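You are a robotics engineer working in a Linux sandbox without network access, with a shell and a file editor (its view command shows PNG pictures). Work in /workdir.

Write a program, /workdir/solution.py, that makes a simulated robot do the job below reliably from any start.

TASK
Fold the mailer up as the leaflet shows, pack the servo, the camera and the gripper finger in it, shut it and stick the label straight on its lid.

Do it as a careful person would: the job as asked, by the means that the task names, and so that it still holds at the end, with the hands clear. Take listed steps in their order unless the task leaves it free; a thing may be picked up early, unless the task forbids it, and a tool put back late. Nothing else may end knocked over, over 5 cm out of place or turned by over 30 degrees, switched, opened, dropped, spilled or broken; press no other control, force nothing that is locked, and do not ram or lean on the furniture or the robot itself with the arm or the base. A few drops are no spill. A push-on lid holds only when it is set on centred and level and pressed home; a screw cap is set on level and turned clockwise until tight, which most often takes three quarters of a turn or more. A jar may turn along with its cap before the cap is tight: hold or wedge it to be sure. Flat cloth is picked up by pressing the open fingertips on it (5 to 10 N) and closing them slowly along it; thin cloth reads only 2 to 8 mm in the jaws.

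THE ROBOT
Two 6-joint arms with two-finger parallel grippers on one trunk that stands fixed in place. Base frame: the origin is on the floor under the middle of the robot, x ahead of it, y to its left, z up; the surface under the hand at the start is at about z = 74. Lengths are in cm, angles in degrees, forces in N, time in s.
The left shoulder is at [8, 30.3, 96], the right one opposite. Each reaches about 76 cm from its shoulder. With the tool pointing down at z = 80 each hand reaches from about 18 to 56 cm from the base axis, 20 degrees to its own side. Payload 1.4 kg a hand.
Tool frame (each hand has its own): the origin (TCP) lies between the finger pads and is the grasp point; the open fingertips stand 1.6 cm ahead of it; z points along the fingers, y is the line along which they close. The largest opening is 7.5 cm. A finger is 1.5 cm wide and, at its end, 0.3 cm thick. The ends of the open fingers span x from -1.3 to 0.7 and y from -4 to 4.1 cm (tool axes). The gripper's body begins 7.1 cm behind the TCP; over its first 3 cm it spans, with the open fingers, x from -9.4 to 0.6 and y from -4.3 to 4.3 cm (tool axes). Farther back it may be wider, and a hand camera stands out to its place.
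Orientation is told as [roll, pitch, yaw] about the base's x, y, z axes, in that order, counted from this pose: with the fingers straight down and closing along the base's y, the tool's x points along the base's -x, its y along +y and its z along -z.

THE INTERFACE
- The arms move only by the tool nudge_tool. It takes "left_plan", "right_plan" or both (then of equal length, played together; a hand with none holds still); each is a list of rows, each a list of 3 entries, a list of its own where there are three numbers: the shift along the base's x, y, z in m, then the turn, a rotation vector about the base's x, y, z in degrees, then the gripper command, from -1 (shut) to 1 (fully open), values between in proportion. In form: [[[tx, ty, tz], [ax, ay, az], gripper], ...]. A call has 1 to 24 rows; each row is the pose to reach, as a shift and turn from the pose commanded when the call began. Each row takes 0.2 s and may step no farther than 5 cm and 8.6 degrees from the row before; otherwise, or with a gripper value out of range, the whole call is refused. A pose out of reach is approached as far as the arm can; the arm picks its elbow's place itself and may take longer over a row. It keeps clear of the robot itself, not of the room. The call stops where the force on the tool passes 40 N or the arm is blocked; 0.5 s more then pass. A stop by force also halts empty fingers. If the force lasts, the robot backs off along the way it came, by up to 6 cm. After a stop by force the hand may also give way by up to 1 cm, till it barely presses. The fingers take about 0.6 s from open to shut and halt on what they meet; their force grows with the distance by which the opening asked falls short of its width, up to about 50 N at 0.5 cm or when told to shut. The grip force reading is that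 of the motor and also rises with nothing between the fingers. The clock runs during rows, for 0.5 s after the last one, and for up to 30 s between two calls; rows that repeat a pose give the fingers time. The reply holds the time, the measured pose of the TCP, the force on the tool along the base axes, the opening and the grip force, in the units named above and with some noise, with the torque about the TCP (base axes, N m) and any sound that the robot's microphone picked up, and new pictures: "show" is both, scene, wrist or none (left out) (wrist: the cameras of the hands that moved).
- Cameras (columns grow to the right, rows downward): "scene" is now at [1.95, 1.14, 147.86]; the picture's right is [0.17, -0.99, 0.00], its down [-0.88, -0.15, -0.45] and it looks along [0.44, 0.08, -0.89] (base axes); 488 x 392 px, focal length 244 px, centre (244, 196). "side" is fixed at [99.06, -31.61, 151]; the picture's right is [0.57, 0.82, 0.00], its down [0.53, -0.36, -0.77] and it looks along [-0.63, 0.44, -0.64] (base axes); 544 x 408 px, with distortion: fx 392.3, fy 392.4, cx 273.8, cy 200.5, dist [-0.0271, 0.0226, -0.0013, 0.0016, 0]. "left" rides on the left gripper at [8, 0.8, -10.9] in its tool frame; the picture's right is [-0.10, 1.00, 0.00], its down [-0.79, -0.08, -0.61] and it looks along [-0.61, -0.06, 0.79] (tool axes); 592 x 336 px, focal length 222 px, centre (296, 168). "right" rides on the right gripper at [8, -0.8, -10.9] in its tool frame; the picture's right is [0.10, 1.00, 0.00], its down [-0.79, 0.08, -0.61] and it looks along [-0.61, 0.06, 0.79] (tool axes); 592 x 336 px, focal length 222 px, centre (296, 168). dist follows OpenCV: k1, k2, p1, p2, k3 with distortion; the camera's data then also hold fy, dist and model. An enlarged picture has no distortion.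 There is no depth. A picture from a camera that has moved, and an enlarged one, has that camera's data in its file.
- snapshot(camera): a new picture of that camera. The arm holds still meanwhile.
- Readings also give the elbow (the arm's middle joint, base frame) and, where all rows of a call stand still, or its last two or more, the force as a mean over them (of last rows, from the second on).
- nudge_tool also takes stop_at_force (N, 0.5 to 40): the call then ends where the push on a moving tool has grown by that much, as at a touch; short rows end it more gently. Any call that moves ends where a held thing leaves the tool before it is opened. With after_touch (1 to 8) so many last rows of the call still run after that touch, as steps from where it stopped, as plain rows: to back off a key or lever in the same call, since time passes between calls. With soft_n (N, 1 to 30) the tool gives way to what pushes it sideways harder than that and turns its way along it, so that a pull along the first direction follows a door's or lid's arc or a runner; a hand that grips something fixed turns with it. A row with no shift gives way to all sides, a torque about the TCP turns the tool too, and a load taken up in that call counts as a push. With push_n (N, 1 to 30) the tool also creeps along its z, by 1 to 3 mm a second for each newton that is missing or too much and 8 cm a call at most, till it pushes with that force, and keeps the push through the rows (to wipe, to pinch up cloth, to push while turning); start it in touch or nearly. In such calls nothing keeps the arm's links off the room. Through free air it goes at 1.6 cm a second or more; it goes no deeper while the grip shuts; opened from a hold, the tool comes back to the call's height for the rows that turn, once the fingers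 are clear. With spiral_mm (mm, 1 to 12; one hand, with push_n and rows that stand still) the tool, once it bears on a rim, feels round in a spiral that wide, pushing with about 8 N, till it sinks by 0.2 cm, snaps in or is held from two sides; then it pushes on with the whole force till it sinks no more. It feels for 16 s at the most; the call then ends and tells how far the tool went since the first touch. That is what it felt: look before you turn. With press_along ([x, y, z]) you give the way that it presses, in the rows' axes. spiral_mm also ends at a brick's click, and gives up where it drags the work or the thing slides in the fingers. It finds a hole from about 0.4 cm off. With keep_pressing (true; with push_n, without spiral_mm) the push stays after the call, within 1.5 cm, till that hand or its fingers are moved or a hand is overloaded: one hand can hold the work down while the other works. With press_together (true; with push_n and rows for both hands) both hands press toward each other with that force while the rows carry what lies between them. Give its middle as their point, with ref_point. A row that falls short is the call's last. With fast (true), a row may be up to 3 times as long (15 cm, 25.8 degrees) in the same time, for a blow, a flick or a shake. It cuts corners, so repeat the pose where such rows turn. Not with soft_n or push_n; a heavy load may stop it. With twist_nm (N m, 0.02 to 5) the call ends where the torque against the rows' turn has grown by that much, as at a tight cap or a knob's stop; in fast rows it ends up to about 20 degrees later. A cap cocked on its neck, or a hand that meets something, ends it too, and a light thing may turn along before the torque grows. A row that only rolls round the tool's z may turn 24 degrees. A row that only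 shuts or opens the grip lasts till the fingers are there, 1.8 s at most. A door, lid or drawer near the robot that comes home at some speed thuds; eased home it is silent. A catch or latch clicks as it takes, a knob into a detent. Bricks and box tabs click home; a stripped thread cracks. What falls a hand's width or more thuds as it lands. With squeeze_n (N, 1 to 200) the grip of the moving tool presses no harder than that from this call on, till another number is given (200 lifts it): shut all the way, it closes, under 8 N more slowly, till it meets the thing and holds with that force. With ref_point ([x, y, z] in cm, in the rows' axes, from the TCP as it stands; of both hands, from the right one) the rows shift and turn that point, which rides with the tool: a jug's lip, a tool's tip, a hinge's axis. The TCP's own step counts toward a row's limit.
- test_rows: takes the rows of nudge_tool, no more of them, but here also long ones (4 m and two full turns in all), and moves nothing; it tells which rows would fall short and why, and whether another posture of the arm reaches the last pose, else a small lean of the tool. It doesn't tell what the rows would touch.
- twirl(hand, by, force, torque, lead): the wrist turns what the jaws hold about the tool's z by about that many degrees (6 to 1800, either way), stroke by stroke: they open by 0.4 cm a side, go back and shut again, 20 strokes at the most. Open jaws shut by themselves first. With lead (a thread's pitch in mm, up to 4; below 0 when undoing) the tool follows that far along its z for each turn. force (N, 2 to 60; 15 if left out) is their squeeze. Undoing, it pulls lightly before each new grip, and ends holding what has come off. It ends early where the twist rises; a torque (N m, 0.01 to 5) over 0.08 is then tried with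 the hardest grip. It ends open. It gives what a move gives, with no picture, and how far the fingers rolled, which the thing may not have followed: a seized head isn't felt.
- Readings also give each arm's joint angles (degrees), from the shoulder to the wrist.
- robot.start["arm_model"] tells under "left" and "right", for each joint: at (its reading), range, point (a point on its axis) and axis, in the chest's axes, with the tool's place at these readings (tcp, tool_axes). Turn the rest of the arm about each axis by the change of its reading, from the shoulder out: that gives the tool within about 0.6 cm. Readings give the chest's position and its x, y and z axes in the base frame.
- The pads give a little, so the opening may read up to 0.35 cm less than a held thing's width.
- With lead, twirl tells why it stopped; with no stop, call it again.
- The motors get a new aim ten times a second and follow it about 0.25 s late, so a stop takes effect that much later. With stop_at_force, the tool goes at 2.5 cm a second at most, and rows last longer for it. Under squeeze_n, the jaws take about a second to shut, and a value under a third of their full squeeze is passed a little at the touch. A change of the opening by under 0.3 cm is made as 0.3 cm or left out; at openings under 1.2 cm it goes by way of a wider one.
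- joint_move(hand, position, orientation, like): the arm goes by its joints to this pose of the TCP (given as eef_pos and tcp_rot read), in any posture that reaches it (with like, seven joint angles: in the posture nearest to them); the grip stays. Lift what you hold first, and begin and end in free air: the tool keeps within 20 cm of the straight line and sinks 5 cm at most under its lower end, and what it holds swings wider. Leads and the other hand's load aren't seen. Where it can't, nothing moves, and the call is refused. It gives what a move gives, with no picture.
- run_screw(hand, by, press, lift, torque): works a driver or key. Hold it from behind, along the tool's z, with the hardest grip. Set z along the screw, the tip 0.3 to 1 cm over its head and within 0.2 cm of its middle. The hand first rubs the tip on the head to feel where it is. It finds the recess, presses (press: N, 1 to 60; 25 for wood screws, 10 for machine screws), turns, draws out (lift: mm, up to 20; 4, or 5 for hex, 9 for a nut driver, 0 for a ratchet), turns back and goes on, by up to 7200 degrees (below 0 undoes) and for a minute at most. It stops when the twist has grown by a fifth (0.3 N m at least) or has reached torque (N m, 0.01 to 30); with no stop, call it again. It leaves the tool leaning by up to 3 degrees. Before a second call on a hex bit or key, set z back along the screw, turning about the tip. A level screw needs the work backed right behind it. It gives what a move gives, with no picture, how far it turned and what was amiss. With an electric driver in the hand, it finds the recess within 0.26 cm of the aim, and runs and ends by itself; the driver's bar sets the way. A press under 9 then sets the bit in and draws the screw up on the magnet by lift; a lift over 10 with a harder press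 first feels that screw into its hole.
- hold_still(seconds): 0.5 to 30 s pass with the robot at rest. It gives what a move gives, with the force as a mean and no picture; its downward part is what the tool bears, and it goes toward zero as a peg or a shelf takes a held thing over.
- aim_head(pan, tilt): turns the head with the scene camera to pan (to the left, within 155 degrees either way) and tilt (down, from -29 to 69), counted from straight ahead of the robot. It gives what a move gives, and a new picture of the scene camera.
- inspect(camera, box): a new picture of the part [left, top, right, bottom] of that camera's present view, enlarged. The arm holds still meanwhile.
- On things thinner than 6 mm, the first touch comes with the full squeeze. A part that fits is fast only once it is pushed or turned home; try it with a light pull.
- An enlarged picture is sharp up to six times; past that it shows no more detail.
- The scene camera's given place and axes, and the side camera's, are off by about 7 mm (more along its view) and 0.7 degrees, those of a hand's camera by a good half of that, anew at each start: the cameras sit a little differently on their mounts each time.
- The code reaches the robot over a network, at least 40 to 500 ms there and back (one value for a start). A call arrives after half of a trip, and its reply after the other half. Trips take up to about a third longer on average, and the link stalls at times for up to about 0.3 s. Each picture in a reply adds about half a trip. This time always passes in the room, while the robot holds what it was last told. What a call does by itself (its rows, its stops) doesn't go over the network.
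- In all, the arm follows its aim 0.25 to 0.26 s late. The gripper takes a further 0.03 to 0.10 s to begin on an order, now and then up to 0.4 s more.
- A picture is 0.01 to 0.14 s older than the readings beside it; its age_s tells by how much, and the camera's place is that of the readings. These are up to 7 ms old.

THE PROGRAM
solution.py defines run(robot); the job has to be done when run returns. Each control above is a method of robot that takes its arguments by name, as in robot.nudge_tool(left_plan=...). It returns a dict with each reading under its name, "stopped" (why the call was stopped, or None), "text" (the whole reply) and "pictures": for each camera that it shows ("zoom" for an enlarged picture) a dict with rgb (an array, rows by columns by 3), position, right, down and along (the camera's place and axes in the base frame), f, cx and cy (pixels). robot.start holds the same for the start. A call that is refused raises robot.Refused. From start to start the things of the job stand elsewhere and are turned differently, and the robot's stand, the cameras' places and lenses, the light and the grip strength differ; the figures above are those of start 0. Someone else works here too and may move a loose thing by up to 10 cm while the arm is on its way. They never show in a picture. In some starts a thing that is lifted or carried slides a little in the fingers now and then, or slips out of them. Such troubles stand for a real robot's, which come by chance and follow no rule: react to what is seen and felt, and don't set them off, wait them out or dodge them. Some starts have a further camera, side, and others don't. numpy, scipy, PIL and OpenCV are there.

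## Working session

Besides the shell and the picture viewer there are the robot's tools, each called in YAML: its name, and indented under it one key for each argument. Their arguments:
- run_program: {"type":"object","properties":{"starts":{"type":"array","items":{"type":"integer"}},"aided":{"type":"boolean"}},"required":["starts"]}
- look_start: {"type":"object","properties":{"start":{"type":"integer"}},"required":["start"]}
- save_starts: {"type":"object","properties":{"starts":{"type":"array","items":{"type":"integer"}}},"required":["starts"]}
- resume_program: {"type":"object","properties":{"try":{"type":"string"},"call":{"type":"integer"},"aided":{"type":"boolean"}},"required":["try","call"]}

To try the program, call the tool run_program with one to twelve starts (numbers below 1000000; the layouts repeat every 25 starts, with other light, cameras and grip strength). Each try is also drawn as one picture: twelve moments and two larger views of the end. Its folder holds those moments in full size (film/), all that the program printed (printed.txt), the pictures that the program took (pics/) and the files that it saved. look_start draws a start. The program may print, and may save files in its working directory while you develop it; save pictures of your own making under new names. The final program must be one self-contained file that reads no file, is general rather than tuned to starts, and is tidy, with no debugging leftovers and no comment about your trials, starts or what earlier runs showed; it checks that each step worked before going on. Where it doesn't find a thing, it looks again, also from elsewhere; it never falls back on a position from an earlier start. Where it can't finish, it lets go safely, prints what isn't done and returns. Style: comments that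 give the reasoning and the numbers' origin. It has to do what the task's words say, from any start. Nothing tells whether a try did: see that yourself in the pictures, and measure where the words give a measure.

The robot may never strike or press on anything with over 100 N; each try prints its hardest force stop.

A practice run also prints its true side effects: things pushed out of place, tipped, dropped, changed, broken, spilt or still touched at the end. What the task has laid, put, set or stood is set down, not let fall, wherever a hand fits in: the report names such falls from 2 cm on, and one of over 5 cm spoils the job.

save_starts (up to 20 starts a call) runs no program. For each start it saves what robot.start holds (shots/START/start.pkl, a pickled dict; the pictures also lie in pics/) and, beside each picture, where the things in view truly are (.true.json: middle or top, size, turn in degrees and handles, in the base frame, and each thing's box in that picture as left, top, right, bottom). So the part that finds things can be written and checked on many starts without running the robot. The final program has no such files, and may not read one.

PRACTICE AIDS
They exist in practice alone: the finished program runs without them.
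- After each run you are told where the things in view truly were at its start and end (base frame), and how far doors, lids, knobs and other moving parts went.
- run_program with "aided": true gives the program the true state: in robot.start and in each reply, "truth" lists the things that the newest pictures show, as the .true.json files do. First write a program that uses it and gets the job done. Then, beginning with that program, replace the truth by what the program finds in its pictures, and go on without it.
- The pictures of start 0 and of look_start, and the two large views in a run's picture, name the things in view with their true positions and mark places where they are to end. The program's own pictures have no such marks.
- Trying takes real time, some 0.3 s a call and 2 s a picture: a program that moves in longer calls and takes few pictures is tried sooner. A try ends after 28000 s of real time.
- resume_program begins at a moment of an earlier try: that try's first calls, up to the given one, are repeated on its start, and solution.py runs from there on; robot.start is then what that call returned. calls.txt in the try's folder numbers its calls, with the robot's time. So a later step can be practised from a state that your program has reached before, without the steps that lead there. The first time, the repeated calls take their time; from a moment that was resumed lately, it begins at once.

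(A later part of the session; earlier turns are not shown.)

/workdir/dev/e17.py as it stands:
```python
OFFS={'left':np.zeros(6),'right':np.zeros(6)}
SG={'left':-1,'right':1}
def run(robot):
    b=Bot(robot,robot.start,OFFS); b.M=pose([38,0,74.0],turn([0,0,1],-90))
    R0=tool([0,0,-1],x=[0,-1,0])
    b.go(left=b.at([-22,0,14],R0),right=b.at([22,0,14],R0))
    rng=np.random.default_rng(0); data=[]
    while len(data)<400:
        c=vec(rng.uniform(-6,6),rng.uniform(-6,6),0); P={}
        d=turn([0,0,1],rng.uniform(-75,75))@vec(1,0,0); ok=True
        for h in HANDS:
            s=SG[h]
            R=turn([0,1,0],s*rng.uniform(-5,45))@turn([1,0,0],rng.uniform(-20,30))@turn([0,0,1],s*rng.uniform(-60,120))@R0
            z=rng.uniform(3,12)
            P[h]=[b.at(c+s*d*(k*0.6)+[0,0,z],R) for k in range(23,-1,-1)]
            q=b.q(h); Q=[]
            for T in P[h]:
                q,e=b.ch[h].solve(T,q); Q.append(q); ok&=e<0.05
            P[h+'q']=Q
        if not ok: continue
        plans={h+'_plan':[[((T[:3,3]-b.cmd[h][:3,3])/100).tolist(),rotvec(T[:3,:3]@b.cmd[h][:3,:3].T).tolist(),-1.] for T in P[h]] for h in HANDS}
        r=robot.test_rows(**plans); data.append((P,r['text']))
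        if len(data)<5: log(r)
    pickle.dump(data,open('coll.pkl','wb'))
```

```bash
cd /workdir; cat src/harness.py; cat src/dry.py; cat src/fake.py | head -150
```

```text
# ======== development harness
import pickle,glob,os,time,traceback,sys
np.set_printoptions(legacy='1.25',suppress=True,precision=1,linewidth=250)
LOG=open('log.txt','w',buffering=1)
def log(*a): LOG.write(' '.join(map(str,a))+'\n')
SHORT={'mailer front wall':'F','mailer back wall':'B','mailer lid':'lid','mailer tuck flap':'flap'}
MINE={'front':'F','back':'B','lid':'lid','flap':'flap'}
for sd in HANDS:
    for a,m,b_ in (('front ear','front ear','fe'),('back ear','back ear','be'),('outer wall','wall','o'),('wall top','rim','t'),('inner wall','inner','i'),('lid wing','wing','w')):
        SHORT[f'mailer {sd} {a}']=MINE[f'{sd} {m}']=sd[0].upper()+b_
class Proxy:
    def __init__(s,robot,n=0): s.robot=robot; s.start=robot.start; s.Refused=robot.Refused; s.n=n; s.truth={}; s.shown={}; s.t=0; s.pics=[]; s.text=''
    def __getattr__(s,name):
        def f(**k):
            r=getattr(s.robot,name)(**k); s.n+=1; s.t=r.get('t',s.t)
            for t in r.get('truth') or []: s.truth[t['name']]=t
            s.text=s.text*(name=='joint_move')+' '.join(l[:110] for l in r['text'].split('\n') if l and not l.startswith(('t:','left_','right_','chest','head','left joints allow','right joints allow','truth','taken','stops so')) and 'times; it has' not in l and 'Enlarged' not in l)
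            for c,p in (r.get('pictures') or {}).items(): s.pics.append((s.n,c,p))
            return r
        return f
    def news(s):
        o=''
        for k,t in s.truth.items():
            if k in SHORT:
                if abs(t['now']-s.shown.get(k,0))>2.5: s.shown[k]=t['now']; o+=f" {SHORT[k]}={t['now']:.0f}"
            elif k in ('mailer','label',*SPARES):
                v=vec(*t['centre'],t['yaw']/4,t['tilt']/4)
                if np.abs(v-s.shown.get(k,0)).max()>0.35: s.shown[k]=v; o+=f" {k[:3].upper()}({v[0]:.1f},{v[1]:.1f},{v[2]-74:.1f},{t['yaw']:.0f}"+(f",t{t['tilt']})" if t['tilt'] else ')')
        return o
def caller():
    return ''
    names=[f.name for f in traceback.extract_stack() if f.name not in ('go','both','against','<lambda>','caller','look','approach','pinch','carry','dev_run','run','<module>','attempt','take_','step')]
    return names[-1][:14] if names else ''
def _go(self,**k):
    P=self.arms.robot
    try: return Bench.go(self,**k)
    finally:
        o=''; F=self.M if self.M is not None else AHEAD
        for h in HANDS:
            if h in k:
                R=F[:3,:3].T; f=lambda v,p:','.join(f'{x:.{p}f}' for x in v)
                o+=f" {h[0]}[{f(apply(inv(F)@self.arms.true(h),self.arms.aim[h].tip),1)}] e[{f(R@self.arms.miss(h),1)}] F[{f(R@self.arms.force(h),0)}] g{self.arms.gap(h):.2f}"
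                a=R@rotvec(self.arms.true(h)[:3,:3]@self.arms.aim[h].T[:3,:3].T)
                if norm(a)>3 and norm(self.arms.aim[h].push)>4: o+=f" a[{f(a,0)}]"
        log(P.n,caller(),o.replace('-0.0','0').replace('0.0','0').replace('-0,','0,').replace('-0]','0]'),P.news(),P.text)
Job.go=_go
def _look(self,loose=None):
    P=self.arms.robot; moved=Bench.look(self,loose); t=P.truth.get('mailer')
    err=place(self.M)-[*t['centre'][:2],t['yaw']] if t else np.zeros(3); err[2]=wrap(err[2])
    log(P.n,'LOOK',place(self.M),'err',err,'n',self.dbg,'moved' if moved else '',{MINE[k]:round(self.folds.get(k,0)) for k in loose or ()} or '')
    return moved
_fit=fit_mailer
def fit_mailer(*a,**k):
    r=_fit(*a,**k); Job.dbg=r[2]; return r
Job.look=_look
def print(*a):
    log('PRINT',*a); sys.stdout.write(' '.join(map(str,a))+'\n')
for _n in ('roll_inner_wall','seat_inner_wall'):
    def _w(self,hand,_n=_n): log('---',_n,hand); return getattr(Folder,_n)(self,hand)
    setattr(Job,_n,_w)
_lal=Job.look_at_lid
def lal(self):
    r=_lal(self); log('   LID',self.folds['lid'],self.folds['flap'],r); return r
Job.look_at_lid=lal
_spot=spot_spare
def spot_spare(view,name,low,high):
    s,F=_spot(view,name,low,high); t=PROXY.truth.get(name)
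    err=place(F)-[*t['centre'][:2],t['yaw']] if t else np.zeros(3); err[2]=wrap(err[2])
    log(PROXY.n,'SPOT',name,f'{s:.2f}',place(F),'err',err); return s,F
_fl=fit_label
def fit_label(view,frame,rise):
    F,s=_fl(view,frame,rise); t=PROXY.truth.get('label')
    log(PROXY.n,'LABEL',f'{s:.2f}',place(F),f'{F[2,3]:.2f}',(t['centre'],t['yaw']) if t else ''); return F,s
_fr=fit_robot
def fit_robot(models,scene,shots,touches,M):
    r=_fr(models,scene,shots,touches,M); log('TOUCH',vec(*[(r[0][h].forward(q)@inv(models[h].forward(q))@T@pose(TIP))[2,3]-74.28 for h,q,T in touches])); t=PROXY.truth.get('mailer')
    log('CAL',place(r[2]),(t['centre'],t['yaw']) if t else '',r[3],{h:models[h].at-r[0][h].at for h in HANDS}); return r
def dev_run(robot,resume=None,until=None,tries=1,shots=()):
    """resume: (run folder, step number)"""
    global PROXY
    first=(0,0); states={}; key=lambda k:k if isinstance(k,tuple) else (k,0)
    if isinstance(resume,list):
        def off(c):
            st=pickle.load(open(f'/workdir/runs/{c[0]}/states.pkl','rb')); r=pickle.loads(st[key(c[1])][1])['arms']['reply']
            return sum(np.abs(np.subtract(r[k],robot.start[k])).sum() for k in ('left_joint angles','right_joint angles','t'))
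        resume=min(resume,key=off); log('RESUME',resume,off(resume))
        if len(resume)>3: until=resume[3]
    if resume:
        states=pickle.load(open(f'/workdir/runs/{resume[0]}/states.pkl','rb')); states={key(k):v for k,v in states.items()}; first=key(resume[1]); n,blob=states[first]; states={k:v for k,v in states.items() if k<=first}
        PROXY=Proxy(robot,n); job=Job.__new__(Job); d=pickle.loads(blob); arms=Arms.__new__(Arms); arms.__dict__=d.pop('arms'); job.__dict__=d; job.arms=arms; arms.robot=PROXY
        if 'left_eef_pos' in robot.start: arms.reply=robot.start
        def rebuild(cls,dd): o=cls.__new__(cls); o.__dict__=dd; return o
        arms.model={h:rebuild(Chain,c) for h,c in arms.model.items()}; arms.chain={h:rebuild(Chain,c) for h,c in arms.chain.items()}; arms.aim={h:rebuild(Aim,c) for h,c in arms.aim.items()}
        job.overview=job.overview and rebuild(View,job.overview); job.hold={h:rebuild(Aim,c) for h,c in job.hold.items()}
    else: PROXY=Proxy(robot); job=Job(PROXY)
    job.dbg=0
    def keep(i):
        d=dict(job.__dict__); a=dict(job.arms.__dict__); a.pop('robot'); a['reply']={k:v for k,v in a['reply'].items() if k!='pictures'}
        for k in ('model','chain','aim'): a[k]={h:v.__dict__ for h,v in a[k].items()}
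        d['arms']=a; d['overview']=job.overview and job.overview.__dict__; d.pop('dbg',0); d['hold']={h:v.__dict__ for h,v in job.hold.items()}
        states[i]=(PROXY.n,pickle.dumps(d)); pickle.dump(states,open('states.pkl','wb'))
    del job.dbg
    if resume and len(resume)>2 and resume[2]:
        log('=== special',time.strftime('%H:%M:%S'))
        try: globals()[resume[2]](job)
        except Exception as e: log(traceback.format_exc()[-700:])
        log('=== end',time.strftime('%H:%M:%S')); return
    try:
        for i,(what,moves) in enumerate(job.steps()):
            if i<first[0]: continue
            if i==until: keep((i,0)); break
            for k in range(tries):
                try:
                    for j,move in enumerate(moves):
                        if k==0 and (i,j)<first: continue
                        if (i,j) not in states or k==0: keep((i,j))
                        log(f'=== {i},{j} {what} call {PROXY.n} t {PROXY.t:.0f}',time.strftime('%H:%M:%S'))
                        move()
                    break
                except (Failed,robot.Refused) as e:
                    log('FAILED',repr(e)); 
                    if k==tries-1: raise
                    job.back_off()
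        log(f'=== end call {PROXY.n} t {PROXY.t:.0f}',time.strftime('%H:%M:%S'))
    except Exception as e:
        log(traceback.format_exc()[-700:] if not isinstance(e,Failed) else ''); print('STOP',repr(e))
    log('STATE',' '.join(f"{SHORT[k]}={t['now']:.0f}" for k,t in PROXY.truth.items() if k in SHORT))
def shot(job,cam='side',margin=13,at=(0,0,4),name=''):
    P=job.arms.robot; pic=P.robot.snapshot(camera=cam)['pictures'][cam]; P.n+=1
    if cam in ('side','scene'):
        v=View(pic); c=v.project(apply(job.M,at)); h,w=pic['rgb'].shape[:2]; r=margin*v.f/norm(apply(job.M,at)-v.T[:3,3])
        b=[c[0]-r,c[1]-r*h/w,c[0]+r,c[1]+r*h/w]; pic=P.inspect(camera=cam,box=[int(max(x,0)) for x in b])['pictures']['zoom']
    cv2.imwrite(f'z{P.n:03d}_{cam}{name}.png',(255*(pic['rgb'][:,:,::-1]/255.)**0.65).astype(np.uint8))
# kinematic dry run of the whole job with vision replaced by the truth: dry.py layouts [-v] [-u until]
import sys,os,pickle,time,traceback
sys.path.insert(0,'/workdir/src'); sys.path.insert(0,'/workdir/dev')
import fake
from lay import truth
from scipy.spatial import cKDTree
exec(''.join(open(f'/workdir/src/p{i}.py').read() for i in range(7)))
EDGES=[19.5,20,30,20,21,21,20.5,22,21.5,18,19,18,19.5,19,27,20.5,31.5,20,19.5,19,25,21,25.5,18.5,24.5]
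verbose='-v' in sys.argv; until=int(sys.argv[sys.argv.index('-u')+1]) if '-u' in sys.argv else 99
class Dry(Job):
    def calibrate(s,*a):
        if a: return s.park()
        T=s.T; s.M=flat(*T['mailer']['centre'][:2],T['mailer']['yaw']); s.park()
    def survey(s):
        T=s.T; s.edge=EDGES[s.n]; s.spares={k:flat(*T[k]['centre'][:2],T[k]['yaw']) for k in SPARES}; s.label=flat(*T['label']['centre'][:2],T['label']['yaw'],81.5)
        s.fixtures[:,:31]=PLATE
        v=View(s.arms.robot.start['pictures']['scene']); c=v.from_above(ROOM); P=ROOM.points()
        # leaflet: white cells at the back left, extended to the left
        w=cv2.morphologyEx((c['silver']&(c['white'])&(P[...,0]>50)&(P[...,1]>5)).astype(np.uint8),cv2.MORPH_OPEN,np.ones((3,3)))
        x,y=LEAF[s.n]; s.fixtures*=0; s.raise_fixtures((P[...,0]>x)&(P[...,1]>y)|(P[...,1]>YMAX[s.n]))
    def look(s,loose=None):
        for k in loose or (): s.folds.setdefault(k,0)
        return False
    def find_spare(s,*a): pass
    def find_label(s): pass
    def snap(s,c): pass
    def zoom(s,*a): pass
    def check_grip(s,*a): pass
    def check_packed(s): pass
    def look_at_lid(s):
        s.go(right=s.arms.by_joints('right', s.at([21, -4, 19], lean('right', 14, 12, 90), 7.5), WRIST_DOWN)); return s.folds['lid']>60
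    def check_follows(s,*a,**k): pass
    def set_aside(s,name,k):
        was=place(s.spares[name]); Job.set_aside(s,name,k); print('   aside',name,was,'->',place(s.spares[name]))
    def stroke(s,route):
        was=place(s.M); Job.stroke(s,route); print('   stroke',was,'->',place(s.M))
    def take(s,name,way,**k):
        s.cur=name; print('   take',name,way); return Job.take(s,name,way)
    def against(s,*a,**k):
        Job.against(s,*a,**k)
        if s.folds.get('front')==0: s.folds['front']=15
    def bears(s,h): return True
    def seat_inner_wall(s,h):
        s.click=True; Job.seat_inner_wall(s,h)
LEAF={0:(58,10),1:(60,12),2:(73,13),3:(59,14),4:(62,9),5:(64,21),6:(60,2),7:(62,14),8:(63,2),9:(55,11),10:(57,18),11:(55,0),12:(60,11),13:(58,6),14:(69,11),15:(61,8),16:(73,10),17:(58,0),18:(59,11),19:(58,9),20:(66,14),21:(61,7),22:(67,18),23:(57,21),24:(66,13)}
YMAX=[62,58,55,63,56,70,50,60,49,59,67,48,60,52,59,54,57,48,58,57,63,54,66,70,61]
spot_spare=lambda v,name,lo,hi:(3.5,J.spares[name])
fit_label=lambda v,f,r:(f,1)
spot_held_label=lambda v,f:(f,1)
CLOUD=[]
for o in OUTLINES:
    g=np.stack(np.meshgrid(np.arange(o[:,0].min(),o[:,0].max()+.01,.4),np.arange(o[:,1].min(),o[:,1].max()+.01,.4)),-1).reshape(-1,2)
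    CLOUD.append(raised(np.array([p for p in g if cv2.pointPolygonTest(o.astype(np.float32),tuple(map(float,p)),True)>-0.02]),.14))
def watch(h,parts,T,gap):
    out=[]
    if J.label is None: return out
    H=J.heights(0,(),mailer=False)
    for k,p in parts.items():
        u=ROOM.at(H,p); d=(p[:,2]-TABLE-u)[(u>0)&(u!=PLATE)]
        if len(d) and d.min()<0.3 and k not in('upper',): out.append((f'{h[0]} {k}-fixture',d.min()))
        if k not in('fa','fb') and p[:,2].min()<TABLE+1 and k!='upper': out.append((f'{h[0]} {k}-table',p[:,2].min()-TABLE))
    if verbose:
        pts=np.vstack([apply(F,c) for F,c in zip(folded(J.M,J.folds),CLOUD)]); ids=np.concatenate([[i]*len(c) for i,c in enumerate(CLOUD)]); tree=cKDTree(pts)
        for k,p in parts.items():
            if k in('fa','fb'): p=p[np.linalg.norm(p-apply(T,[0,0,1.6]),axis=1)>3+gap/2]
            d,i=tree.query(p,distance_upper_bound=0.5)
            if d.min()<0.5: out.append((f'{h[0]} {k}-{list(PANELS)[ids[i[d.argmin()]]]}',d.min()))
    return out
_near=Chain.nearest; LEANS={}
def nearest(self,T,q,tip):
    q=_near(self,T,q,tip); a=apart(self.forward(q),T)[1]
    if a>2.5: k=(R.what,R.n+1,'l' if self.point[0,1]>0 else 'r'); LEANS[k]=max(LEANS.get(k,0),round(a))
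    return q
Chain.nearest=nearest
for n in eval(sys.argv[1]):
    LEANS.clear()
    R=fake.Fake(n); R.watch=watch; R.check='-q' not in sys.argv; J=Dry(R); J.T=truth(n); J.n=n; print('#### layout',n)
    if '-r' in sys.argv: R.rec=[]
    call=J.arms.call
    def c(name,**k):
        r=call(name,**k); J.arms.heard+='click'
        if getattr(J,'cur',None) and r['left_finger_gap']<0.1: J.arms.reply=dict(r,left_finger_gap=3)
        return r
    J.arms.call=c
    try:
        for i,(what,step) in enumerate(J.steps()):
            if i>=until: break
            R.what=what
            if verbose or R.check: print('  =',what,R.n,round(R.r['t']))
            for m in step: m()
        print('   ok',R.n,round(R.r['t']),'work',place(J.work))
    except Failed as e: print('   FAILED',what,e,[f.name for f in traceback.extract_tb(e.__traceback__)][1:-3],traceback.extract_tb(e.__traceback__)[-5].line if len(traceback.extract_tb(e.__traceback__))>4 else '')
    if LEANS: print('   LEANS',LEANS)
    if '-r' in sys.argv: pickle.dump(R.rec,open('/tmp/rec.pkl','wb'))
# kinematic stand-in for the robot: checks reach, hand-hand and hand-body clearance
import sys,pickle,os,runpy,json,glob,numpy as np
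sys.path.insert(0,'/workdir/dev')
from base import *
import hand
from lay import truth
np.set_printoptions(legacy='1.25',suppress=True,precision=1,linewidth=200)
class Fake:
    class Refused(Exception): pass
    def __init__(s,n):
        s.start=pickle.load(open(f'/workdir/shots/{n}/start.pkl','rb')); s.start['truth']=list(truth(n).values()); s.r=dict(s.start); s.r['text']=''; s.n=0; s.fake=n
        s.ch={h:Chain(s.start['arm_model'][h],np.array(s.start['chest position'])) for h in HANDS}
        s.T={h:pose(s.r[h+'_eef_pos'],from_rpy(s.r[h+'_tcp_rot'])) for h in HANDS}
        s.q={h:np.array(s.r[h+'_joint angles'])[[0,1,3,4,5,6]] for h in HANDS}; s.watch=None; s.check=True
    def nudge_tool(s,left_plan=None,right_plan=None,**k):
        s.r=dict(s.r); s.n+=1; T0=dict(s.T); N=len(left_plan or right_plan); worst={}
        for i in range(N):
            for h,pl in (('left',left_plan),('right',right_plan)):
                if pl is None: continue
                d,a,g=pl[i]; T=pose(T0[h][:3,3]+100*np.array(d),from_rotvec(a)@T0[h][:3,:3]); q,e=s.ch[h].solve(T,s.q[h])
                if e>0.1: print('ROW SHORT',s.n,h,i,T[:3,3].round(1),q.round(0),e)
                s.T[h],s.q[h]=T,q
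                s.r[h+'_eef_pos']=T[:3,3].tolist(); s.r[h+'_tcp_rot']=to_rpy(T[:3,:3]).tolist(); s.r[h+'_joint angles']=np.insert(q,2,0).tolist(); s.r[h+'_finger_gap']=3.75*(g+1)
            if hasattr(s,'__dict__') and 'rec' in s.__dict__: s.rec.append((s.what,s.n,dict(s.T),dict(s.q),{h:s.r[h+'_finger_gap'] for h in HANDS}))
            if s.check and (N-1-i)%3==0:
                A={h:hand.arm(h,s.q[h],s.r[h+'_finger_gap']) for h in HANDS}; found=[]
                if np.linalg.norm(s.T['left'][:3,3]-s.T['right'][:3,3])<45:
                    d=hand.dist(A['left'],A['right'])
                    if d[0]<3: found.append((f'hands {d[1]}-{d[2]}',d[0]))
                for h,pl in (('left',left_plan),('right',right_plan)):
                    if pl is None: continue
                    for kp,p in A[h].items():
                        db=np.hypot(np.maximum(p[:,0]-15,0),np.maximum(p[:,2]-89.5,0)).min()
                        if db<1 and kp not in('upper','fore'): found.append((f'{h[0]} {kp}-beam',db))
                    m=np.minimum(s.q[h]-s.ch[h].range[:,0],s.ch[h].range[:,1]-s.q[h])
                    if s.q[h][2]<50: found.append((f'{h[0]} elbow',s.q[h][2]))
                    if m.min()<5: found.append((f'{h[0]} J{m.argmin()+1}',m.min()))
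                    if s.watch: found+=s.watch(h,A[h],s.T[h],s.r[h+'_finger_gap'])
                for kk,d in found: worst[kk]=min(worst.get(kk,99),d)
        if worst: print('  ',s.n,' '.join(f'[{k} {d:.1f}]' for k,d in worst.items()))
        s.r['t']+=0.5+0.2*N
        return s.r
    def __getattr__(s,n):
        if n.startswith('__'): raise AttributeError(n)
        def f(**k):
            s.n+=1; r=dict(s.r); r['pictures']=dict(s.start['pictures'],zoom=s.start['pictures']['scene']); return r
        return f
if __name__=='__main__':
    os.makedirs('/tmp/dry',exist_ok=True); os.chdir('/tmp/dry')
    R=Fake(int(sys.argv[1])); runpy.run_path('/workdir/solution.py')['run'](R); print('dry ok',R.r['t'])
```

```bash
cd /workdir; grep -n -i -A6 "test_rows" dev/e17.py | head -30; grep -n -i -B1 -A8 "test_rows" runs/086_start9/solution.py | head -40; ls runs/023_start9 runs/085_start9 runs/086_start9; for d in 023 085 086; do grep -h -i -E "row|reach" runs/${d}_start9/printed.txt runs/${d}_start9/log.txt 2>/dev/null | cut -c1-400 | head -12; done; grep -l "would meet" runs/*/log.txt
```

```text
22:        r=robot.test_rows(**plans); data.append((P,r['text']))
23-        if len(data)<5: log(r)
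24-    pickle.dump(data,open('coll.pkl','wb'))
13-        plans={'right_plan':[A.row('right',fix@pose(vec(0,-8,0))@T['right'],g['right'])]+[A.row('right',fix@pose(-o*dr)@T['right'],g['right']) for o in offs]}
14:        t=robot.test_rows(**plans)['text']
15-        print(k,round(d,1),dr.round(1),(A.read('left')[:3,3]-sent[:3,3]).round(1),'|',' '.join(l for l in t.split('\n') if not l.startswith(('t:','left_','right_','chest','head')))[:220])
16-    # map the body: fingers down, camera toward the robot
17-    A.go(left=Aim(pose([33,38,100],lean('left')),0),right=Aim(pose([33,-38,100],lean('right')),0),step=4.5,swing=8)
18-    R=turn(Z,-90)@lean('right',0,0,0)
19-    for near in (0,30,55):
20-      for y in (-30,-20,-10,0):
21-        R=turn(Z,-90)@lean('right',0,near,0); xs=np.arange(42,19.9,-1.)
22:        t=robot.test_rows(right_plan=[A.row('right',pose([x,y,79],R),0) for x in xs])['text']
23-        import re; m=re.search(r'\(row (\d+): ([^;]*)',t)
24-        print(near,y,(xs[int(m[1])-1],m[2]) if m else 'ok')
runs/023_start9:
calls.txt
coll.pkl
film
film.png
log.txt
pics
printed.txt
solution.py
states.pkl

runs/085_start9:
calls.txt
film
film.png
pics
printed.txt
solution.py

runs/086_start9:
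calls.txt
film
film.png
pics
printed.txt
solution.py
{'stopped': None, 'text': 'every row is in reach', 'every row is in reach': '', 'pictures': {}}
{'stopped': None, 'text': 'every row is in reach', 'every row is in reach': '', 'pictures': {}}
{'stopped': None, 'text': 'every row is in reach', 'every row is in reach': '', 'pictures': {}}
{'stopped': None, 'text': 'every row is in reach', 'every row is in reach': '', 'pictures': {}}
('laying the blank straight', 'left') 3.8 | left hand would fall short: row 18 (row 18: the arm would meet the robot's body; short by 0.3 cm and 0.0 degrees; no clear posture reaches the last pose from here; it does with the tool turned by [-11.0, 11.0, -1.0] degrees about the base axes)
('laying the blank straight', 'right') 3.8 | every row is in reach
('raising the front wall', 'hh') 2.2 | every row is in reach
('raising the front wall', 'right') 3.6 | right hand would fall short: row 13, 14, 15, 16, 17, 18 (row 13: the arm would meet the robot's body; short by 0.5 cm and 0.0 degrees; no clear posture reaches the last pose from here; it does with the tool turned by [0.0, 30.0, 0.0] degrees about the base axes)
('folding the right side', 'left') 3.2 | every row is in reach
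('folding the right side', 'right') 1.3 | every row is in reach
('folding the left side', 'left') 1.5 | every row is in reach
('folding the left side', 'hh') 4.5 | every row is in reach
('bending the wings', 'hh') 2.7 | every row is in reach
('bending the flap', 'left') 2.2 | every row is in reach
('bending the flap', 'right') 2.4 | every row is in reach
('shutting the lid', 'hh') 1.6 | every row is in reach
('raising the front wall', 'hh') 2.2 [ 0.   1.  -0.2] [0.5 0.1 1.6] | every row is in reach
('folding the left side', 'hh') 4.5 [-0.3  0.9  0.2] [-0.1  0.2 -0.2] | every row is in reach
('bending the wings', 'hh') 2.7 [0.5 0.8 0.3] [-0.3 -0.2 -0.2] | right hand would fall short: row 18 (row 18: the arm would meet the other arm; short by 0.7 cm and 0.0 degrees; no clear posture reaches the last pose from here; it does with the tool turned by [1.0, 15.0, 0.0] degrees a
('shutting the lid', 'hh') 1.6 [0.3 0.9 0.3] [-0.2 -0.2  0.7] | right hand would fall short: row 12, 13, 14, 15, 16, 17, 18 (row 12: the arm would meet the other arm; short by 0.6 cm and 0.0 degrees; no clear posture reaches the last pose from here; it does with the tool turned by [2
('sticking the label on', 'hh') 3.1 [ 1.   0.2 -0.1] [ 0.6 -0.4 -0.3] | every row is in reach
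runs/011_start9/log.txt
runs/022_start9/log.txt
runs/032_start9/log.txt
runs/035_start9/log.txt
runs/062_start9/log.txt
runs/077_start9/log.txt
runs/081_start121/log.txt
runs/082_start127/log.txt
runs/082_start130/log.txt
runs/082_start133/log.txt
runs/082_start135/log.txt
runs/082_start139/log.txt
runs/082_start141/log.txt
runs/082_start147/log.txt
runs/088_start163/log.txt
runs/088_start165/log.txt
runs/096_start166/log.txt
runs/102_start166/log.txt
runs/109_start186/log.txt
runs/119_start338/log.txt
```

```bash
cd /workdir; for d in runs/119_* runs/115_*; do awk '/=== 15,0/{f=1} /=== 17,0/{f=0} f' $d/log.txt | sed -n '6,9p' | cut -c1-190; echo; done | head -130
```

```text
358   l[-13.1,6.2,14.9] e[0,0,-0.2] F[-1,0,0] g0.22 r[13.1,6.2,15.0] e[0,0.1,-0.1] F[1,1,1] g0.22  
359   l[-8.6,1.7,14.9] e[-0.2,-0.1,-0.2] F[-2,-1,2] g0.22 r[8.5,1.7,14.8] e[0.1,-0.1,-0.3] F[3,-3,0] g0.22  Lw=94 Rw=93 
360   l[-8.8,-2.2,10.6] e[-0.4,0.1,-0.1] F[0,1,4] g0.22 r[8.7,-2.3,10.7] e[0.3,0,0] F[1,-2,3] g0.22  
=== 16,0 bending the flap call 360 t 753 02:11:05

351   l[-13.2,5.6,14.9] e[-0.1,-0.5,-0.2] F[-1,0,0] g0.22 r[13.0,6.0,15.1] e[-0.1,-0.1,0] F[1,-1,2] g0.22  MAI(42.4,0.9,0.2,-85) SER(41.2,5.6,1.2,5) GRI(42.6,0.2,1.2,5) Rw=2 
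352   l[-8.6,1.6,14.8] e[-0.2,-0.2,-0.3] F[-1,-1,0] g0.22 r[8.6,1.7,14.9] e[0.2,-0.1,-0.2] F[2,0,1] g0.22  CAM(42.5,-4.0,1.2,5) Rw=96 Lw=92 
353   l[-8.7,-2.3,10.7] e[-0.3,0,0] F[-2,1,4] g0.22 r[8.9,-2.4,10.6] e[0.5,-0.1,-0.1] F[2,1,2] g0.22  MAI(43.0,0.7,0.1,-86) SER(41.7,5.5,1.2,5) GRI(43.1,0.1,1.2,4) 
=== 16,0 bending the flap call 353 t 717 02:13:38

351   l[-13.1,6.2,14.9] e[0,0,-0.2] F[0,0,1] g0.21 r[13.1,6.1,14.9] e[0,0,-0.2] F[1,-1,0] g0.20  Rw=0 
352   l[-8.7,1.6,15.0] e[-0.3,-0.2,-0.1] F[-2,-2,1] g0.20 r[8.7,1.6,14.8] e[0.2,-0.2,-0.3] F[3,-2,0] g0.20  Lw=94 Rw=94 
353   l[-8.8,-2.3,10.8] e[-0.4,0,0.2] F[-3,-3,5] g0.21 r[8.9,-2.3,10.6] e[0.5,0.1,-0.1] F[1,2,3] g0.21  MAI(43.4,0.1,0.1,-89) 
=== 16,0 bending the flap call 353 t 736 02:13:06

347   l[-13.1,6.1,15.1] e[0,-0.1,0] F[0,0,1] g0.20 r[13.1,6.0,14.7] e[0,-0.1,-0.4] F[2,-1,-1] g0.20  MAI(42.4,0.5,0.2,-90) SER(41.5,5.6,1.2,-2) Rw=0 
348   l[-8.5,1.7,15.1] e[-0.1,-0.1,0] F[-2,-1,0] g0.20 r[8.6,1.6,14.6] e[0.2,-0.1,-0.5] F[1,-1,0] g0.20  Lw=94 Rw=94 
349   l[-8.6,-2.3,10.7] e[-0.2,0,0] F[-1,1,4] g0.20 r[8.9,-2.4,10.5] e[0.4,-0.1,-0.1] F[2,-1,4] g0.20  MAI(43.0,0.5,0.1,-91) SER(42.2,5.7,1.2,-3) CAM(42.7,-4.1,1.2,176) GRI(43.5,0.6,1.2,0) 
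=== 16,0 bending the flap call 349 t 617 02:08:54

408   l[-13.1,6.1,15.0] e[0,-0.1,-0.1] F[-1,0,1] g0.21 r[13.1,6.2,15.2] e[0,0,0.1] F[0,1,2] g0.20  Rw=1 
409   l[-8.6,1.7,14.9] e[-0.2,-0.1,-0.2] F[-1,-1,0] g0.20 r[8.5,1.8,15.0] e[0.1,0,-0.1] F[1,0,0] g0.20  Lw=93 Rw=94 
410   l[-8.7,-2.4,10.8] e[-0.2,-0.1,0.2] F[-1,-2,5] g0.20 r[8.7,-2.2,10.6] e[0.3,0.1,-0.1] F[1,2,2] g0.21  MAI(43.4,1.4,0.1,-86) SER(42.7,6.4,1.2,3) CAM(43.2,-3.2,1.2,-177) GRI(43.9,1.0,1.2,
=== 16,0 bending the flap call 410 t 817 02:16:54

387   l[-13.1,6.1,14.8] e[0,-0.1,-0.3] F[0,0,1] g0.21 r[13.1,6.0,14.8] e[0,-0.2,-0.3] F[0,0,1] g0.21  
390   l[-8.8,2.8,13.6] e[0,0,0] F[-1,-2,0] g0.21 r[8.7,2.6,13.7] e[0,0,0] F[0,0,0] g0.21  Lw=92 Rw=92 left hand out of reach, approached as far as the arm can: row 17 (row 17: the arm would 
FAILED Stopped('a move ended early: out of reach')
391   l[-8.9,2.8,13.4] e[-0.1,0,-0.1] F[0,1,0] g1.40  Lw=84 

354   l[-12.9,6.1,14.9] e[0.2,0,-0.2] F[-1,0,2] g0.19 r[13.1,6.2,14.7] e[0,0.1,-0.4] F[0,1,1] g0.19  
355   l[-8.8,1.7,14.9] e[-0.3,0,-0.2] F[-3,-2,1] g0.19 r[8.6,1.6,14.7] e[0.2,-0.2,-0.4] F[1,-2,0] g0.19  MAI(42.2,0.1,0.1,-88) SER(40.9,5.1,1.2,2) CAM(41.5,-4.8,1.2,-178) GRI(43.0,-0.3,1.2,2
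356   l[-8.9,-2.2,10.7] e[-0.5,0.1,0] F[-1,1,5] g0.19 r[8.8,-2.2,10.6] e[0.4,0.1,-0.1] F[1,0,4] g0.22  MAI(42.8,0.2,0.1,-88) SER(41.3,5.1,1.2,2) CAM(41.9,-4.7,1.2,-178) GRI(43.4,-0.2,1.2,2) 
=== 16,0 bending the flap call 356 t 590 02:06:37

380   l[-13.1,6.2,15.1] e[0,0,0] F[-1,0,2] g0.19 r[13.2,6.2,15.0] e[0,0.1,-0.1] F[0,1,1] g0.19  
381   l[-8.5,1.8,15.1] e[-0.1,0.1,0] F[-3,-2,1] g0.19 r[8.7,1.8,14.9] e[0.2,0,-0.2] F[2,-2,0] g0.19  Lw=94 Rw=93 
382   l[-8.8,-2.3,10.7] e[-0.3,0,0] F[-2,0,2] g0.19 r[8.9,-2.3,10.8] e[0.5,0,0.2] F[3,0,7] g0.19  GRI(43.5,0.0,1.2,-1) 
=== 16,0 bending the flap call 382 t 660 02:08:49

342   l[-13.2,6.1,15.0] e[-0.1,-0.1,-0.1] F[-1,0,0] g0.20 r[13.1,6.1,15.1] e[0,-0.1,0] F[1,-2,1] g0.20  
343   l[-8.6,1.8,15.0] e[-0.2,0.1,-0.1] F[-2,-2,0] g0.20 r[8.6,1.7,15.0] e[0.2,-0.1,-0.1] F[2,-1,2] g0.20  Lw=94 Rw=94 
344   l[-8.9,-2.2,10.8] e[-0.5,0.1,0.1] F[-1,1,7] g0.20 r[8.7,-2.3,10.7] e[0.3,0,0] F[0,0,1] g0.20  MAI(43.5,-0.4,0.1,-88) SER(42.3,4.4,1.2,4) CAM(43.3,-5.1,1.2,-178) GRI(44.1,-0.8,1.2,3) 
=== 16,0 bending the flap call 344 t 588 02:06:48

308   l[-13.1,6.4,15.0] e[0.1,0.2,-0.1] F[0,0,3] g0.21 r[12.9,6.2,14.8] e[-0.2,0,-0.3] F[1,-1,1] g0.21  
309   l[-8.6,1.7,14.8] e[-0.2,-0.1,-0.3] F[-2,-1,-1] g0.21 r[8.6,1.7,14.9] e[0.2,-0.1,-0.2] F[1,-1,0] g0.21  Rw=93 Lw=95 
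310   l[-8.8,-2.3,10.3] e[-0.4,0,-0.4] F[-1,1,1] g0.21 r[8.7,-2.2,11.0] e[0.2,0.1,0.3] F[2,0,7] g0.21  SER(41.1,6.4,1.2,-179) Rw=95 
=== 16,0 bending the flap call 310 t 645 02:08:57

333   l[-13.0,6.2,15.1] e[0.1,0,0] F[1,1,2] g0.21 r[13.1,6.1,14.9] e[0,-0.1,-0.2] F[1,-1,1] g0.21  Rw=0 
334   l[-8.5,1.7,15.0] e[-0.1,-0.1,-0.1] F[-1,-1,2] g0.21 r[8.5,1.8,14.8] e[0.1,0,-0.3] F[2,-2,0] g0.21  SER(40.8,6.1,1.2,-179) Lw=93 Rw=95 
335   l[-8.4,-2.4,10.8] e[0,-0.1,0.1] F[-1,0,2] g0.21 r[8.8,-2.4,10.3] e[0.4,-0.1,-0.4] F[2,0,5] g0.21  SER(41.1,6.0,1.2,180) CAM(42.2,-3.2,1.2,1) 
=== 16,0 bending the flap call 335 t 636 02:08:33

413   l[-13.2,6.1,14.9] e[-0.1,-0.1,-0.2] F[0,0,1] g0.21 r[13.1,6.2,15.0] e[0,0,-0.1] F[1,0,1] g0.21  Rw=0 
414   l[-8.6,1.5,14.8] e[-0.2,-0.3,-0.3] F[-2,0,0] g0.21 r[8.5,1.8,14.9] e[0.1,0,-0.2] F[2,-2,0] g0.21  Rw=95 Lw=93 
415   l[-8.8,-2.4,10.6] e[-0.4,-0.1,-0.1] F[0,0,5] g0.21 r[8.7,-2.3,10.4] e[0.3,0,-0.3] F[0,1,0] g0.21  
=== 16,0 bending the flap call 415 t 812 00:36:44


324   l[-13.2,6.0,15.0] e[-0.1,-0.2,-0.1] F[-1,-1,0] g0.21 r[13.0,6.1,15.0] e[-0.1,0,-0.1] F[1,1,2] g0.21  Rw=1 
325   l[-8.6,1.5,14.9] e[-0.2,-0.2,-0.2] F[-1,-2,0] g0.21 r[8.6,1.8,15.0] e[0.1,0,-0.1] F[1,0,1] g0.21  Rw=94 Lw=93 
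326   l[-8.7,-2.4,10.7] e[-0.3,-0.1,0] F[-1,-2,2] g0.21 r[8.8,-2.3,10.7] e[0.4,0,0] F[1,-2,6] g0.21  MAI(43.5,1.5,0.1,-88) SER(42.3,6.2,1.2,178) CAM(43.2,-3.1,1.2,0) GRI(44.0,1.1,1.2,2) 
=== 16,0 bending the flap call 326 t 636 00:27:21

354   l[-13.2,6.1,14.8] e[0,-0.1,-0.3] F[0,0,1] g0.21 r[13.3,6.1,14.9] e[0.1,0,-0.2] F[2,-1,0] g0.21  
355   l[-8.6,1.6,14.9] e[-0.2,-0.1,-0.2] F[-3,-1,0] g0.21 r[8.6,1.7,14.9] e[0.2,0,-0.2] F[2,-3,0] g0.21  Rw=95 Lw=93 
356   l[-8.9,-2.4,10.4] e[-0.5,-0.1,-0.3] F[0,1,3] g0.21 r[8.6,-2.4,10.7] e[0.2,-0.1,0] F[1,0,5] g0.21  GRI(43.4,0.3,1.2,1) 
=== 16,0 bending the flap call 356 t 634 00:26:27

493   l[-13.1,6.1,15.0] e[0,0,-0.1] F[-1,0,2] g0.22 r[13.1,6.0,14.9] e[0,-0.1,-0.2] F[0,-1,1] g0.22  Rw=0 
494   l[-8.7,1.8,15.0] e[-0.2,0,-0.1] F[-2,0,2] g0.22 r[8.6,1.5,14.7] e[0.2,-0.3,-0.4] F[1,-1,-2] g0.22  SER(42.4,4.5,1.2,-178) GRI(43.3,-0.2,1.2,180) Rw=93 Lw=95 
495   l[-8.8,-2.2,10.9] e[-0.4,0.1,0.2] F[-1,1,3] g0.22 r[8.8,-2.3,10.3] e[0.3,0,-0.3] F[1,2,3] g0.22  MAI(44.1,0.2,0.1,-90) SER(42.9,4.4,1.2,-178) GRI(43.7,-0.4,1.2,180) 
=== 16,0 bending the flap call 495 t 1047 00:46:54

356   l[-13.1,6.1,15.0] e[0,-0.1,-0.1] F[-1,0,2] g0.18 r[13.1,6.0,14.8] e[0,-0.2,-0.3] F[0,-2,0] g0.18  
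357   l[-8.6,1.6,15.0] e[-0.2,-0.1,-0.1] F[-1,-1,2] g0.18 r[8.6,1.6,14.6] e[0.2,-0.2,-0.5] F[3,-2,-1] g0.22  Lw=94 Rw=93 
358   l[-8.6,-2.3,10.8] e[-0.2,0,0.1] F[-1,0,3] g0.22 r[8.9,-2.3,10.4] e[0.4,0,-0.3] F[0,2,2] g0.18  MAI(43.6,0.3,0.1,-90) SER(42.0,4.7,1.2,179) CAM(42.9,-4.5,1.2,-180) GRI(44.2,-0.4,1.2,-1)
=== 16,0 bending the flap call 358 t 782 00:31:43

332   l[-13.0,6.2,15.0] e[0.1,0,-0.1] F[-1,-1,2] g0.22 r[13.1,6.0,15.0] e[0,-0.1,-0.1] F[1,0,0] g0.22  
333   l[-8.8,1.6,14.8] e[-0.3,-0.2,-0.3] F[-1,0,0] g0.22 r[8.6,1.8,14.9] e[0.2,0,-0.2] F[2,0,0] g0.22  MAI(42.8,-0.2,0.2,-86) CAM(43.1,-5.2,1.2,-175) Rw=96 Lw=93 
334   l[-8.8,-2.3,10.5] e[-0.4,0,-0.1] F[-2,1,3] g0.22 r[8.8,-2.3,10.7] e[0.4,0.1,0] F[1,1,3] g0.22  MAI(43.2,-0.1,0.1,-86) CAM(43.5,-5.1,1.2,-175) 
=== 16,0 bending the flap call 334 t 628 00:26:20

376   l[-13.0,6.0,14.8] e[0.1,-0.1,-0.3] F[0,-1,0] g0.21 r[13.0,6.1,15.1] e[-0.2,0,0] F[0,0,2] g0.21  Rw=0 
377   l[-8.5,1.6,14.7] e[-0.1,-0.2,-0.4] F[-3,-3,1] g0.21 r[8.5,1.7,14.9] e[0.1,0,-0.2] F[2,0,1] g0.21  SER(41.6,6.2,1.2,5) Lw=93 Rw=94 
378   l[-8.6,-2.5,10.6] e[-0.2,-0.2,-0.1] F[-1,0,5] g0.21 r[8.7,-2.3,10.5] e[0.3,0,-0.2] F[2,0,2] g0.21  
=== 16,0 bending the flap call 378 t 725 00:31:43

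344   l[-12.9,6.2,15.0] e[0.2,0.1,-0.1] F[-1,1,1] g0.21 r[13.2,6.1,14.7] e[0.1,0,-0.4] F[1,-2,-1] g0.21  
345   l[-8.6,1.7,15.0] e[-0.2,-0.1,-0.1] F[-2,-3,0] g0.21 r[8.6,1.7,14.6] e[0.1,0,-0.5] F[3,-1,1] g0.21  CAM(41.7,-4.2,1.2,0) Rw=96 Lw=92 
346   l[-8.6,-2.3,10.8] e[-0.2,0,0.1] F[0,0,3] g0.21 r[8.8,-2.4,10.4] e[0.4,-0.1,-0.2] F[1,2,3] g0.21  CAM(41.9,-4.1,1.2,-2) 
=== 16,0 bending the flap call 346 t 688 00:28:19

346   l[-13.1,6.0,14.7] e[0,-0.2,-0.4] F[0,-2,0] g0.20 r[13.1,6.2,15.1] e[0,0.1,0] F[0,0,0] g0.20  MAI(42.8,1.7,0.2,-88) CAM(42.5,-3.1,1.2,-180) Rw=1 
347   l[-8.6,1.6,14.7] e[-0.2,-0.2,-0.4] F[-3,-2,0] g0.20 r[8.6,1.6,15.0] e[0.2,-0.2,-0.1] F[1,-2,3] g0.20  Rw=94 Lw=93 
348   l[-8.8,-2.4,10.5] e[-0.4,0,-0.2] F[-1,0,3] g0.20 r[8.7,-2.3,10.8] e[0.3,0,0.1] F[2,-1,4] g0.20  MAI(43.4,1.8,0.1,-87) SER(41.5,6.3,1.2,-178) CAM(43.1,-3.0,1.2,-179) GRI(43.0,1.4,1.2,-1
=== 16,0 bending the flap call 348 t 611 00:26:58

447   l[-13.2,6.1,15.0] e[0,0,-0.1] F[0,0,1] g0.20 r[13.1,6.2,14.9] e[0,0,-0.2] F[-1,0,0] g0.20  CAM(41.5,-5.2,1.2,0) Rw=1 
448   l[-8.6,1.6,15.0] e[-0.2,-0.1,-0.1] F[-1,0,2] g0.20 r[8.7,1.7,14.8] e[0.3,-0.1,-0.3] F[1,-1,-1] g0.20  Rw=94 Lw=93 
449   l[-8.8,-2.3,10.9] e[-0.4,0,0.2] F[-2,-2,8] g0.20 r[8.8,-2.3,10.6] e[0.4,0.1,-0.1] F[2,1,1] g0.20  
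=== 16,0 bending the flap call 449 t 828 00:37:04

357   l[-13.0,6.2,15.0] e[0.1,0.1,-0.1] F[-1,1,3] g0.18 r[12.9,6.0,14.9] e[-0.2,-0.2,-0.2] F[1,0,0] g0.18  
358   l[-8.5,1.6,14.8] e[-0.1,-0.2,-0.3] F[-2,-3,1] g0.18 r[8.5,1.6,14.8] e[0.1,-0.1,-0.3] F[2,0,0] g0.18  Rw=94 Lw=94 
359   l[-8.8,-2.4,10.6] e[-0.4,0,-0.1] F[-1,-2,4] g0.22 r[8.6,-2.3,10.7] e[0.2,0,0] F[1,0,4] g0.18  
=== 16,0 bending the flap call 359 t 608 00:26:01
```

```bash
cd /workdir; for f in $(grep -l "would meet\|out of reach" runs/0[89]*/log.txt runs/1*/log.txt); do echo "## $f"; awk '/^===/{s=$0} /out of reach/{print substr(s,1,50) " :: " $0}' $f | sed -E 's/ +[lr]\[.*(left|right) hand out/ \1 out/' | cut -c1-220 | head -3; done; sed -n 1,80p dev/hand.py
```

```text
## runs/081_start121/log.txt
=== 15,0 bending the flap call 299 t 509 16:27:04 :: FAILED Stopped('a move ended early: out of reach')
=== 15,0 bending the flap call 299 t 509 16:27:04 :: 315 _go left out of reach, approached as far as the arm can: row 1 (row 1: the arm would meet the robot's body; s
=== 15,0 bending the flap call 299 t 509 16:27:04 :: 316 _go left out of reach, approached as far as the arm can: row 1 (row 1: the arm would meet the robot's body; s
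## runs/081_start122/log.txt
=== 4,0 folding the back ears call 146 t 320 16:16 :: FAILED Failed('a pose is out of reach')
## runs/082_start127/log.txt
=== 4,0 raising the front wall call 98 t 208 16:53 :: 106 right out of reach, approached as far as the arm can: row 1 (row 1: the arm would meet the other arm; sho
=== 4,0 raising the front wall call 98 t 208 16:53 :: FAILED Stopped('a move ended early: out of reach')
## runs/082_start130/log.txt
=== 2,1 laying the blank straight call 35 t 65 16: :: 47 right out of reach, approached as far as the arm can: row 5 (row 5: the arm would meet the robot's body; 
=== 2,1 laying the blank straight call 35 t 65 16: :: FAILED Stopped('a move ended early: out of reach')
=== 2,1 laying the blank straight call 54 t 93 16: :: 66 right out of reach, approached as far as the arm can: row 5 (row 5: the arm would meet the robot's body; 
## runs/082_start133/log.txt
=== 8,1 folding the right side call 193 t 428 17:0 :: 199 right out of reach, approached as far as the arm can: row 3 (row 3: the arm would meet the robot's body; 
=== 8,1 folding the right side call 193 t 428 17:0 :: FAILED Stopped('a move ended early: out of reach')
=== 8,1 folding the right side call 193 t 428 17:0 :: 206 right out of reach, approached as far as the arm can: row 1 (row 1: the arm would meet the robot's body; 
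## runs/082_start135/log.txt
=== 16,0 shutting the lid call 361 t 635 17:13:09 :: 368 right out of reach, approached as far as the arm can: row 2 (row 2: the arm would meet the other arm; sho
=== 16,0 shutting the lid call 361 t 635 17:13:09 :: FAILED Stopped('a move ended early: out of reach')
=== 16,0 shutting the lid call 373 t 654 17:13:44 :: 395 left out of reach, approached as far as the arm can: row 5 (row 5: the arm would meet the other arm; shor
## runs/082_start136/log.txt
=== 1,0 finding the things call 11 t 23 16:47:01 :: FAILED Failed('a pose is out of reach')
=== 1,0 finding the things call 22 t 49 16:47:54 :: FAILED Failed('a pose is out of reach')
=== 1,0 finding the things call 33 t 66 16:48:30 :: FAILED Failed('a pose is out of reach')
## runs/082_start139/log.txt
=== 16,0 shutting the lid call 307 t 569 17:10:11 :: 316 right out of reach, approached as far as the arm can: row 1 (row 1: the arm would meet the other arm; sho
=== 16,0 shutting the lid call 307 t 569 17:10:11 :: FAILED Stopped('a move ended early: out of reach')
=== 16,0 shutting the lid call 321 t 591 17:10:57 :: 343 right out of reach, approached as far as the arm can: row 1 (row 1: the arm would meet the other arm; sho
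## runs/082_start141/log.txt
=== 4,0 raising the front wall call 93 t 183 16:51 :: 99 left out of reach, approached as far as the arm can: row 12 (row 12: the arm would meet the other arm; sh
=== 4,0 raising the front wall call 93 t 183 16:51 :: FAILED Stopped('a move ended early: out of reach')
=== 4,0 raising the front wall call 108 t 208 16:5 :: 115 left out of reach, approached as far as the arm can: row 12 (row 12: the arm would meet the other arm; sh stopped in row 12 (left hand): the arm was blocked (hand
## runs/082_start147/log.txt
=== 8,1 folding the right side call 192 t 380 16:5 :: 198 right out of reach, approached as far as the arm can: row 3 (row 3: the arm would meet the robot's body; 
=== 8,1 folding the right side call 192 t 380 16:5 :: FAILED Stopped('a move ended early: out of reach')
=== 8,1 folding the right side call 212 t 406 17:0 :: 216 right out of reach, approached as far as the arm can: row 3 (row 3: the arm would meet the robot's body; 
## runs/088_start163/log.txt
=== 4,0 raising the front wall call 110 t 213 18:4 :: 118 right out of reach, approached as far as the arm can: row 12 (row 12: the arm would meet the other arm; s
=== 4,0 raising the front wall call 110 t 213 18:4 :: FAILED Stopped('a move ended early: out of reach')
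## runs/088_start165/log.txt
=== 9,0 folding the right side call 228 t 477 19:0 :: 235 left out of reach, approached as far as the arm can: row 9 (row 9: the arm would meet the robot's body; s stopped in row 9 (left hand): the arm was blocked (arm n
=== 9,0 folding the right side call 228 t 477 19:0 :: 238 left out of reach, approached as far as the arm can: row 1 (row 1: the arm would meet the robot's body; s
## runs/096_start166/log.txt
=== 4,0 raising the front wall call 98 t 0 20:23:0 :: 101 right out of reach, approached as far as the arm can: row 9 (row 9: the arm would meet the other arm; sho
=== 4,0 raising the front wall call 98 t 0 20:23:0 :: FAILED Stopped('a move ended early: out of reach')
=== 4,0 raising the front wall call 98 t 0 20:23:0 :: PRINT STOP Stopped('a move ended early: out of reach')
## runs/102_start166/log.txt
=== special 20:50:12 :: 118 right out of reach, approached as far as the arm can: row 2 (row 2: the arm would meet the other arm; sho
=== special 20:50:12 :: FAILED a move ended early: out of reach
=== special 20:50:12 :: 119 right out of reach, approached as far as the arm can: row 1 (row 1: the arm would meet the other arm; sho
## runs/109_start186/log.txt
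=== 2,0 laying the blank straight call 29 t 57 21: :: 78 left out of reach, approached as far as the arm can: row 1 (row 1: the arm would meet the robot's body; s
=== 2,0 laying the blank straight call 29 t 57 21: :: FAILED Stopped('a move ended early: out of reach')
## runs/119_start338/log.txt
=== 15,0 bending the wings call 382 t 645 02:09:48 :: 390 left out of reach, approached as far as the arm can: row 17 (row 17: the arm would meet the other arm; sh
=== 15,0 bending the wings call 382 t 645 02:09:48 :: FAILED Stopped('a move ended early: out of reach')
from base import *
import pickle
from scipy.spatial import cKDTree
ST=pickle.load(open('/workdir/shots/9/start.pkl','rb'))
CH={h:Chain(ST['arm_model'][h],np.array(ST['chest position'])) for h in HANDS}
def boxpts(lo,hi,s=0.7):
    g=np.stack(np.meshgrid(*[np.linspace(a,b,max(2,int((b-a)/s)+1)) for a,b in zip(lo,hi)],indexing='ij'),-1).reshape(-1,3)
    return g[((np.abs(g-lo)<1e-6)|(np.abs(g-hi)<1e-6)).any(1)]
def cyl(a,b,r,s=1.0):
    a=np.array(a,float);b=np.array(b,float);d=unit(b-a);x=unit(np.cross(d,[0.3,0.5,0.8]));y=np.cross(d,x)
    t=np.linspace(0,2*np.pi,int(6.3*r/s),endpoint=False)
    ring=np.outer(np.cos(t),x)+np.outer(np.sin(t),y)
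    return np.vstack([a+l*d+r*ring for l in np.linspace(0,np.linalg.norm(b-a),int(np.linalg.norm(b-a)/s)+2)]+[e+k*r*ring for e in (a,b) for k in (0,.35,.7)])
def finger(sg,gap):
    P=[]
    for z in np.arange(1.6,-7.1,-0.4):
        x0=np.interp(-z,[-1.6,-1.2,3.4,4.5,7.1],[-0.4,-1.0,-5,-9.4,-9.4]); th=np.interp(-z,[-1.6,7.1],[0.3,1.8])
        for x in np.linspace(x0,0.65,max(3,int((0.65-x0)/0.5))): P+=[(x,sg*gap/2,z),(x,sg*(gap/2+th),z)]
    return np.array(P)
def parts(h,gap=0):
    s=1 if h=='left' else -1
    return dict(fa=finger(1,gap),fb=finger(-1,gap),body=boxpts(vec(-9.4,-4.3,-10.1),vec(0.6,4.3,-7.1)),motor=cyl([-4.4,0,-10],[-4.4,0,-19],3.2),
                cam=boxpts(vec(6.3,s*0.8-2.1,-14.5),vec(10.3,s*0.8+2.1,-10.5)),stalk=cyl([0,0,-11],[7,0,-13],1))
def arm(h,q,gap=0):
    T,p,a=CH[h].forward(q); o={k:apply(T,v) for k,v in parts(h,gap).items()}
    o['fore']=cyl(p[2],p[3],3.8,1.5); o['upper']=cyl(p[1],p[2],4,1.5); o['w4']=cyl(p[3]-3.5*a[3],p[3]+3.5*a[3],3.3); o['w5']=cyl(p[4]-3*a[4],p[4]+6*a[4],3.5)
    return o
def dist(A,B):
    best=(99,)
    for kb,b in B.items():
        t=cKDTree(b)
        for ka,a in A.items():
            d=t.query(a)[0].min()
            if d<best[0]: best=(round(d,1),ka,kb)
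    return best
```

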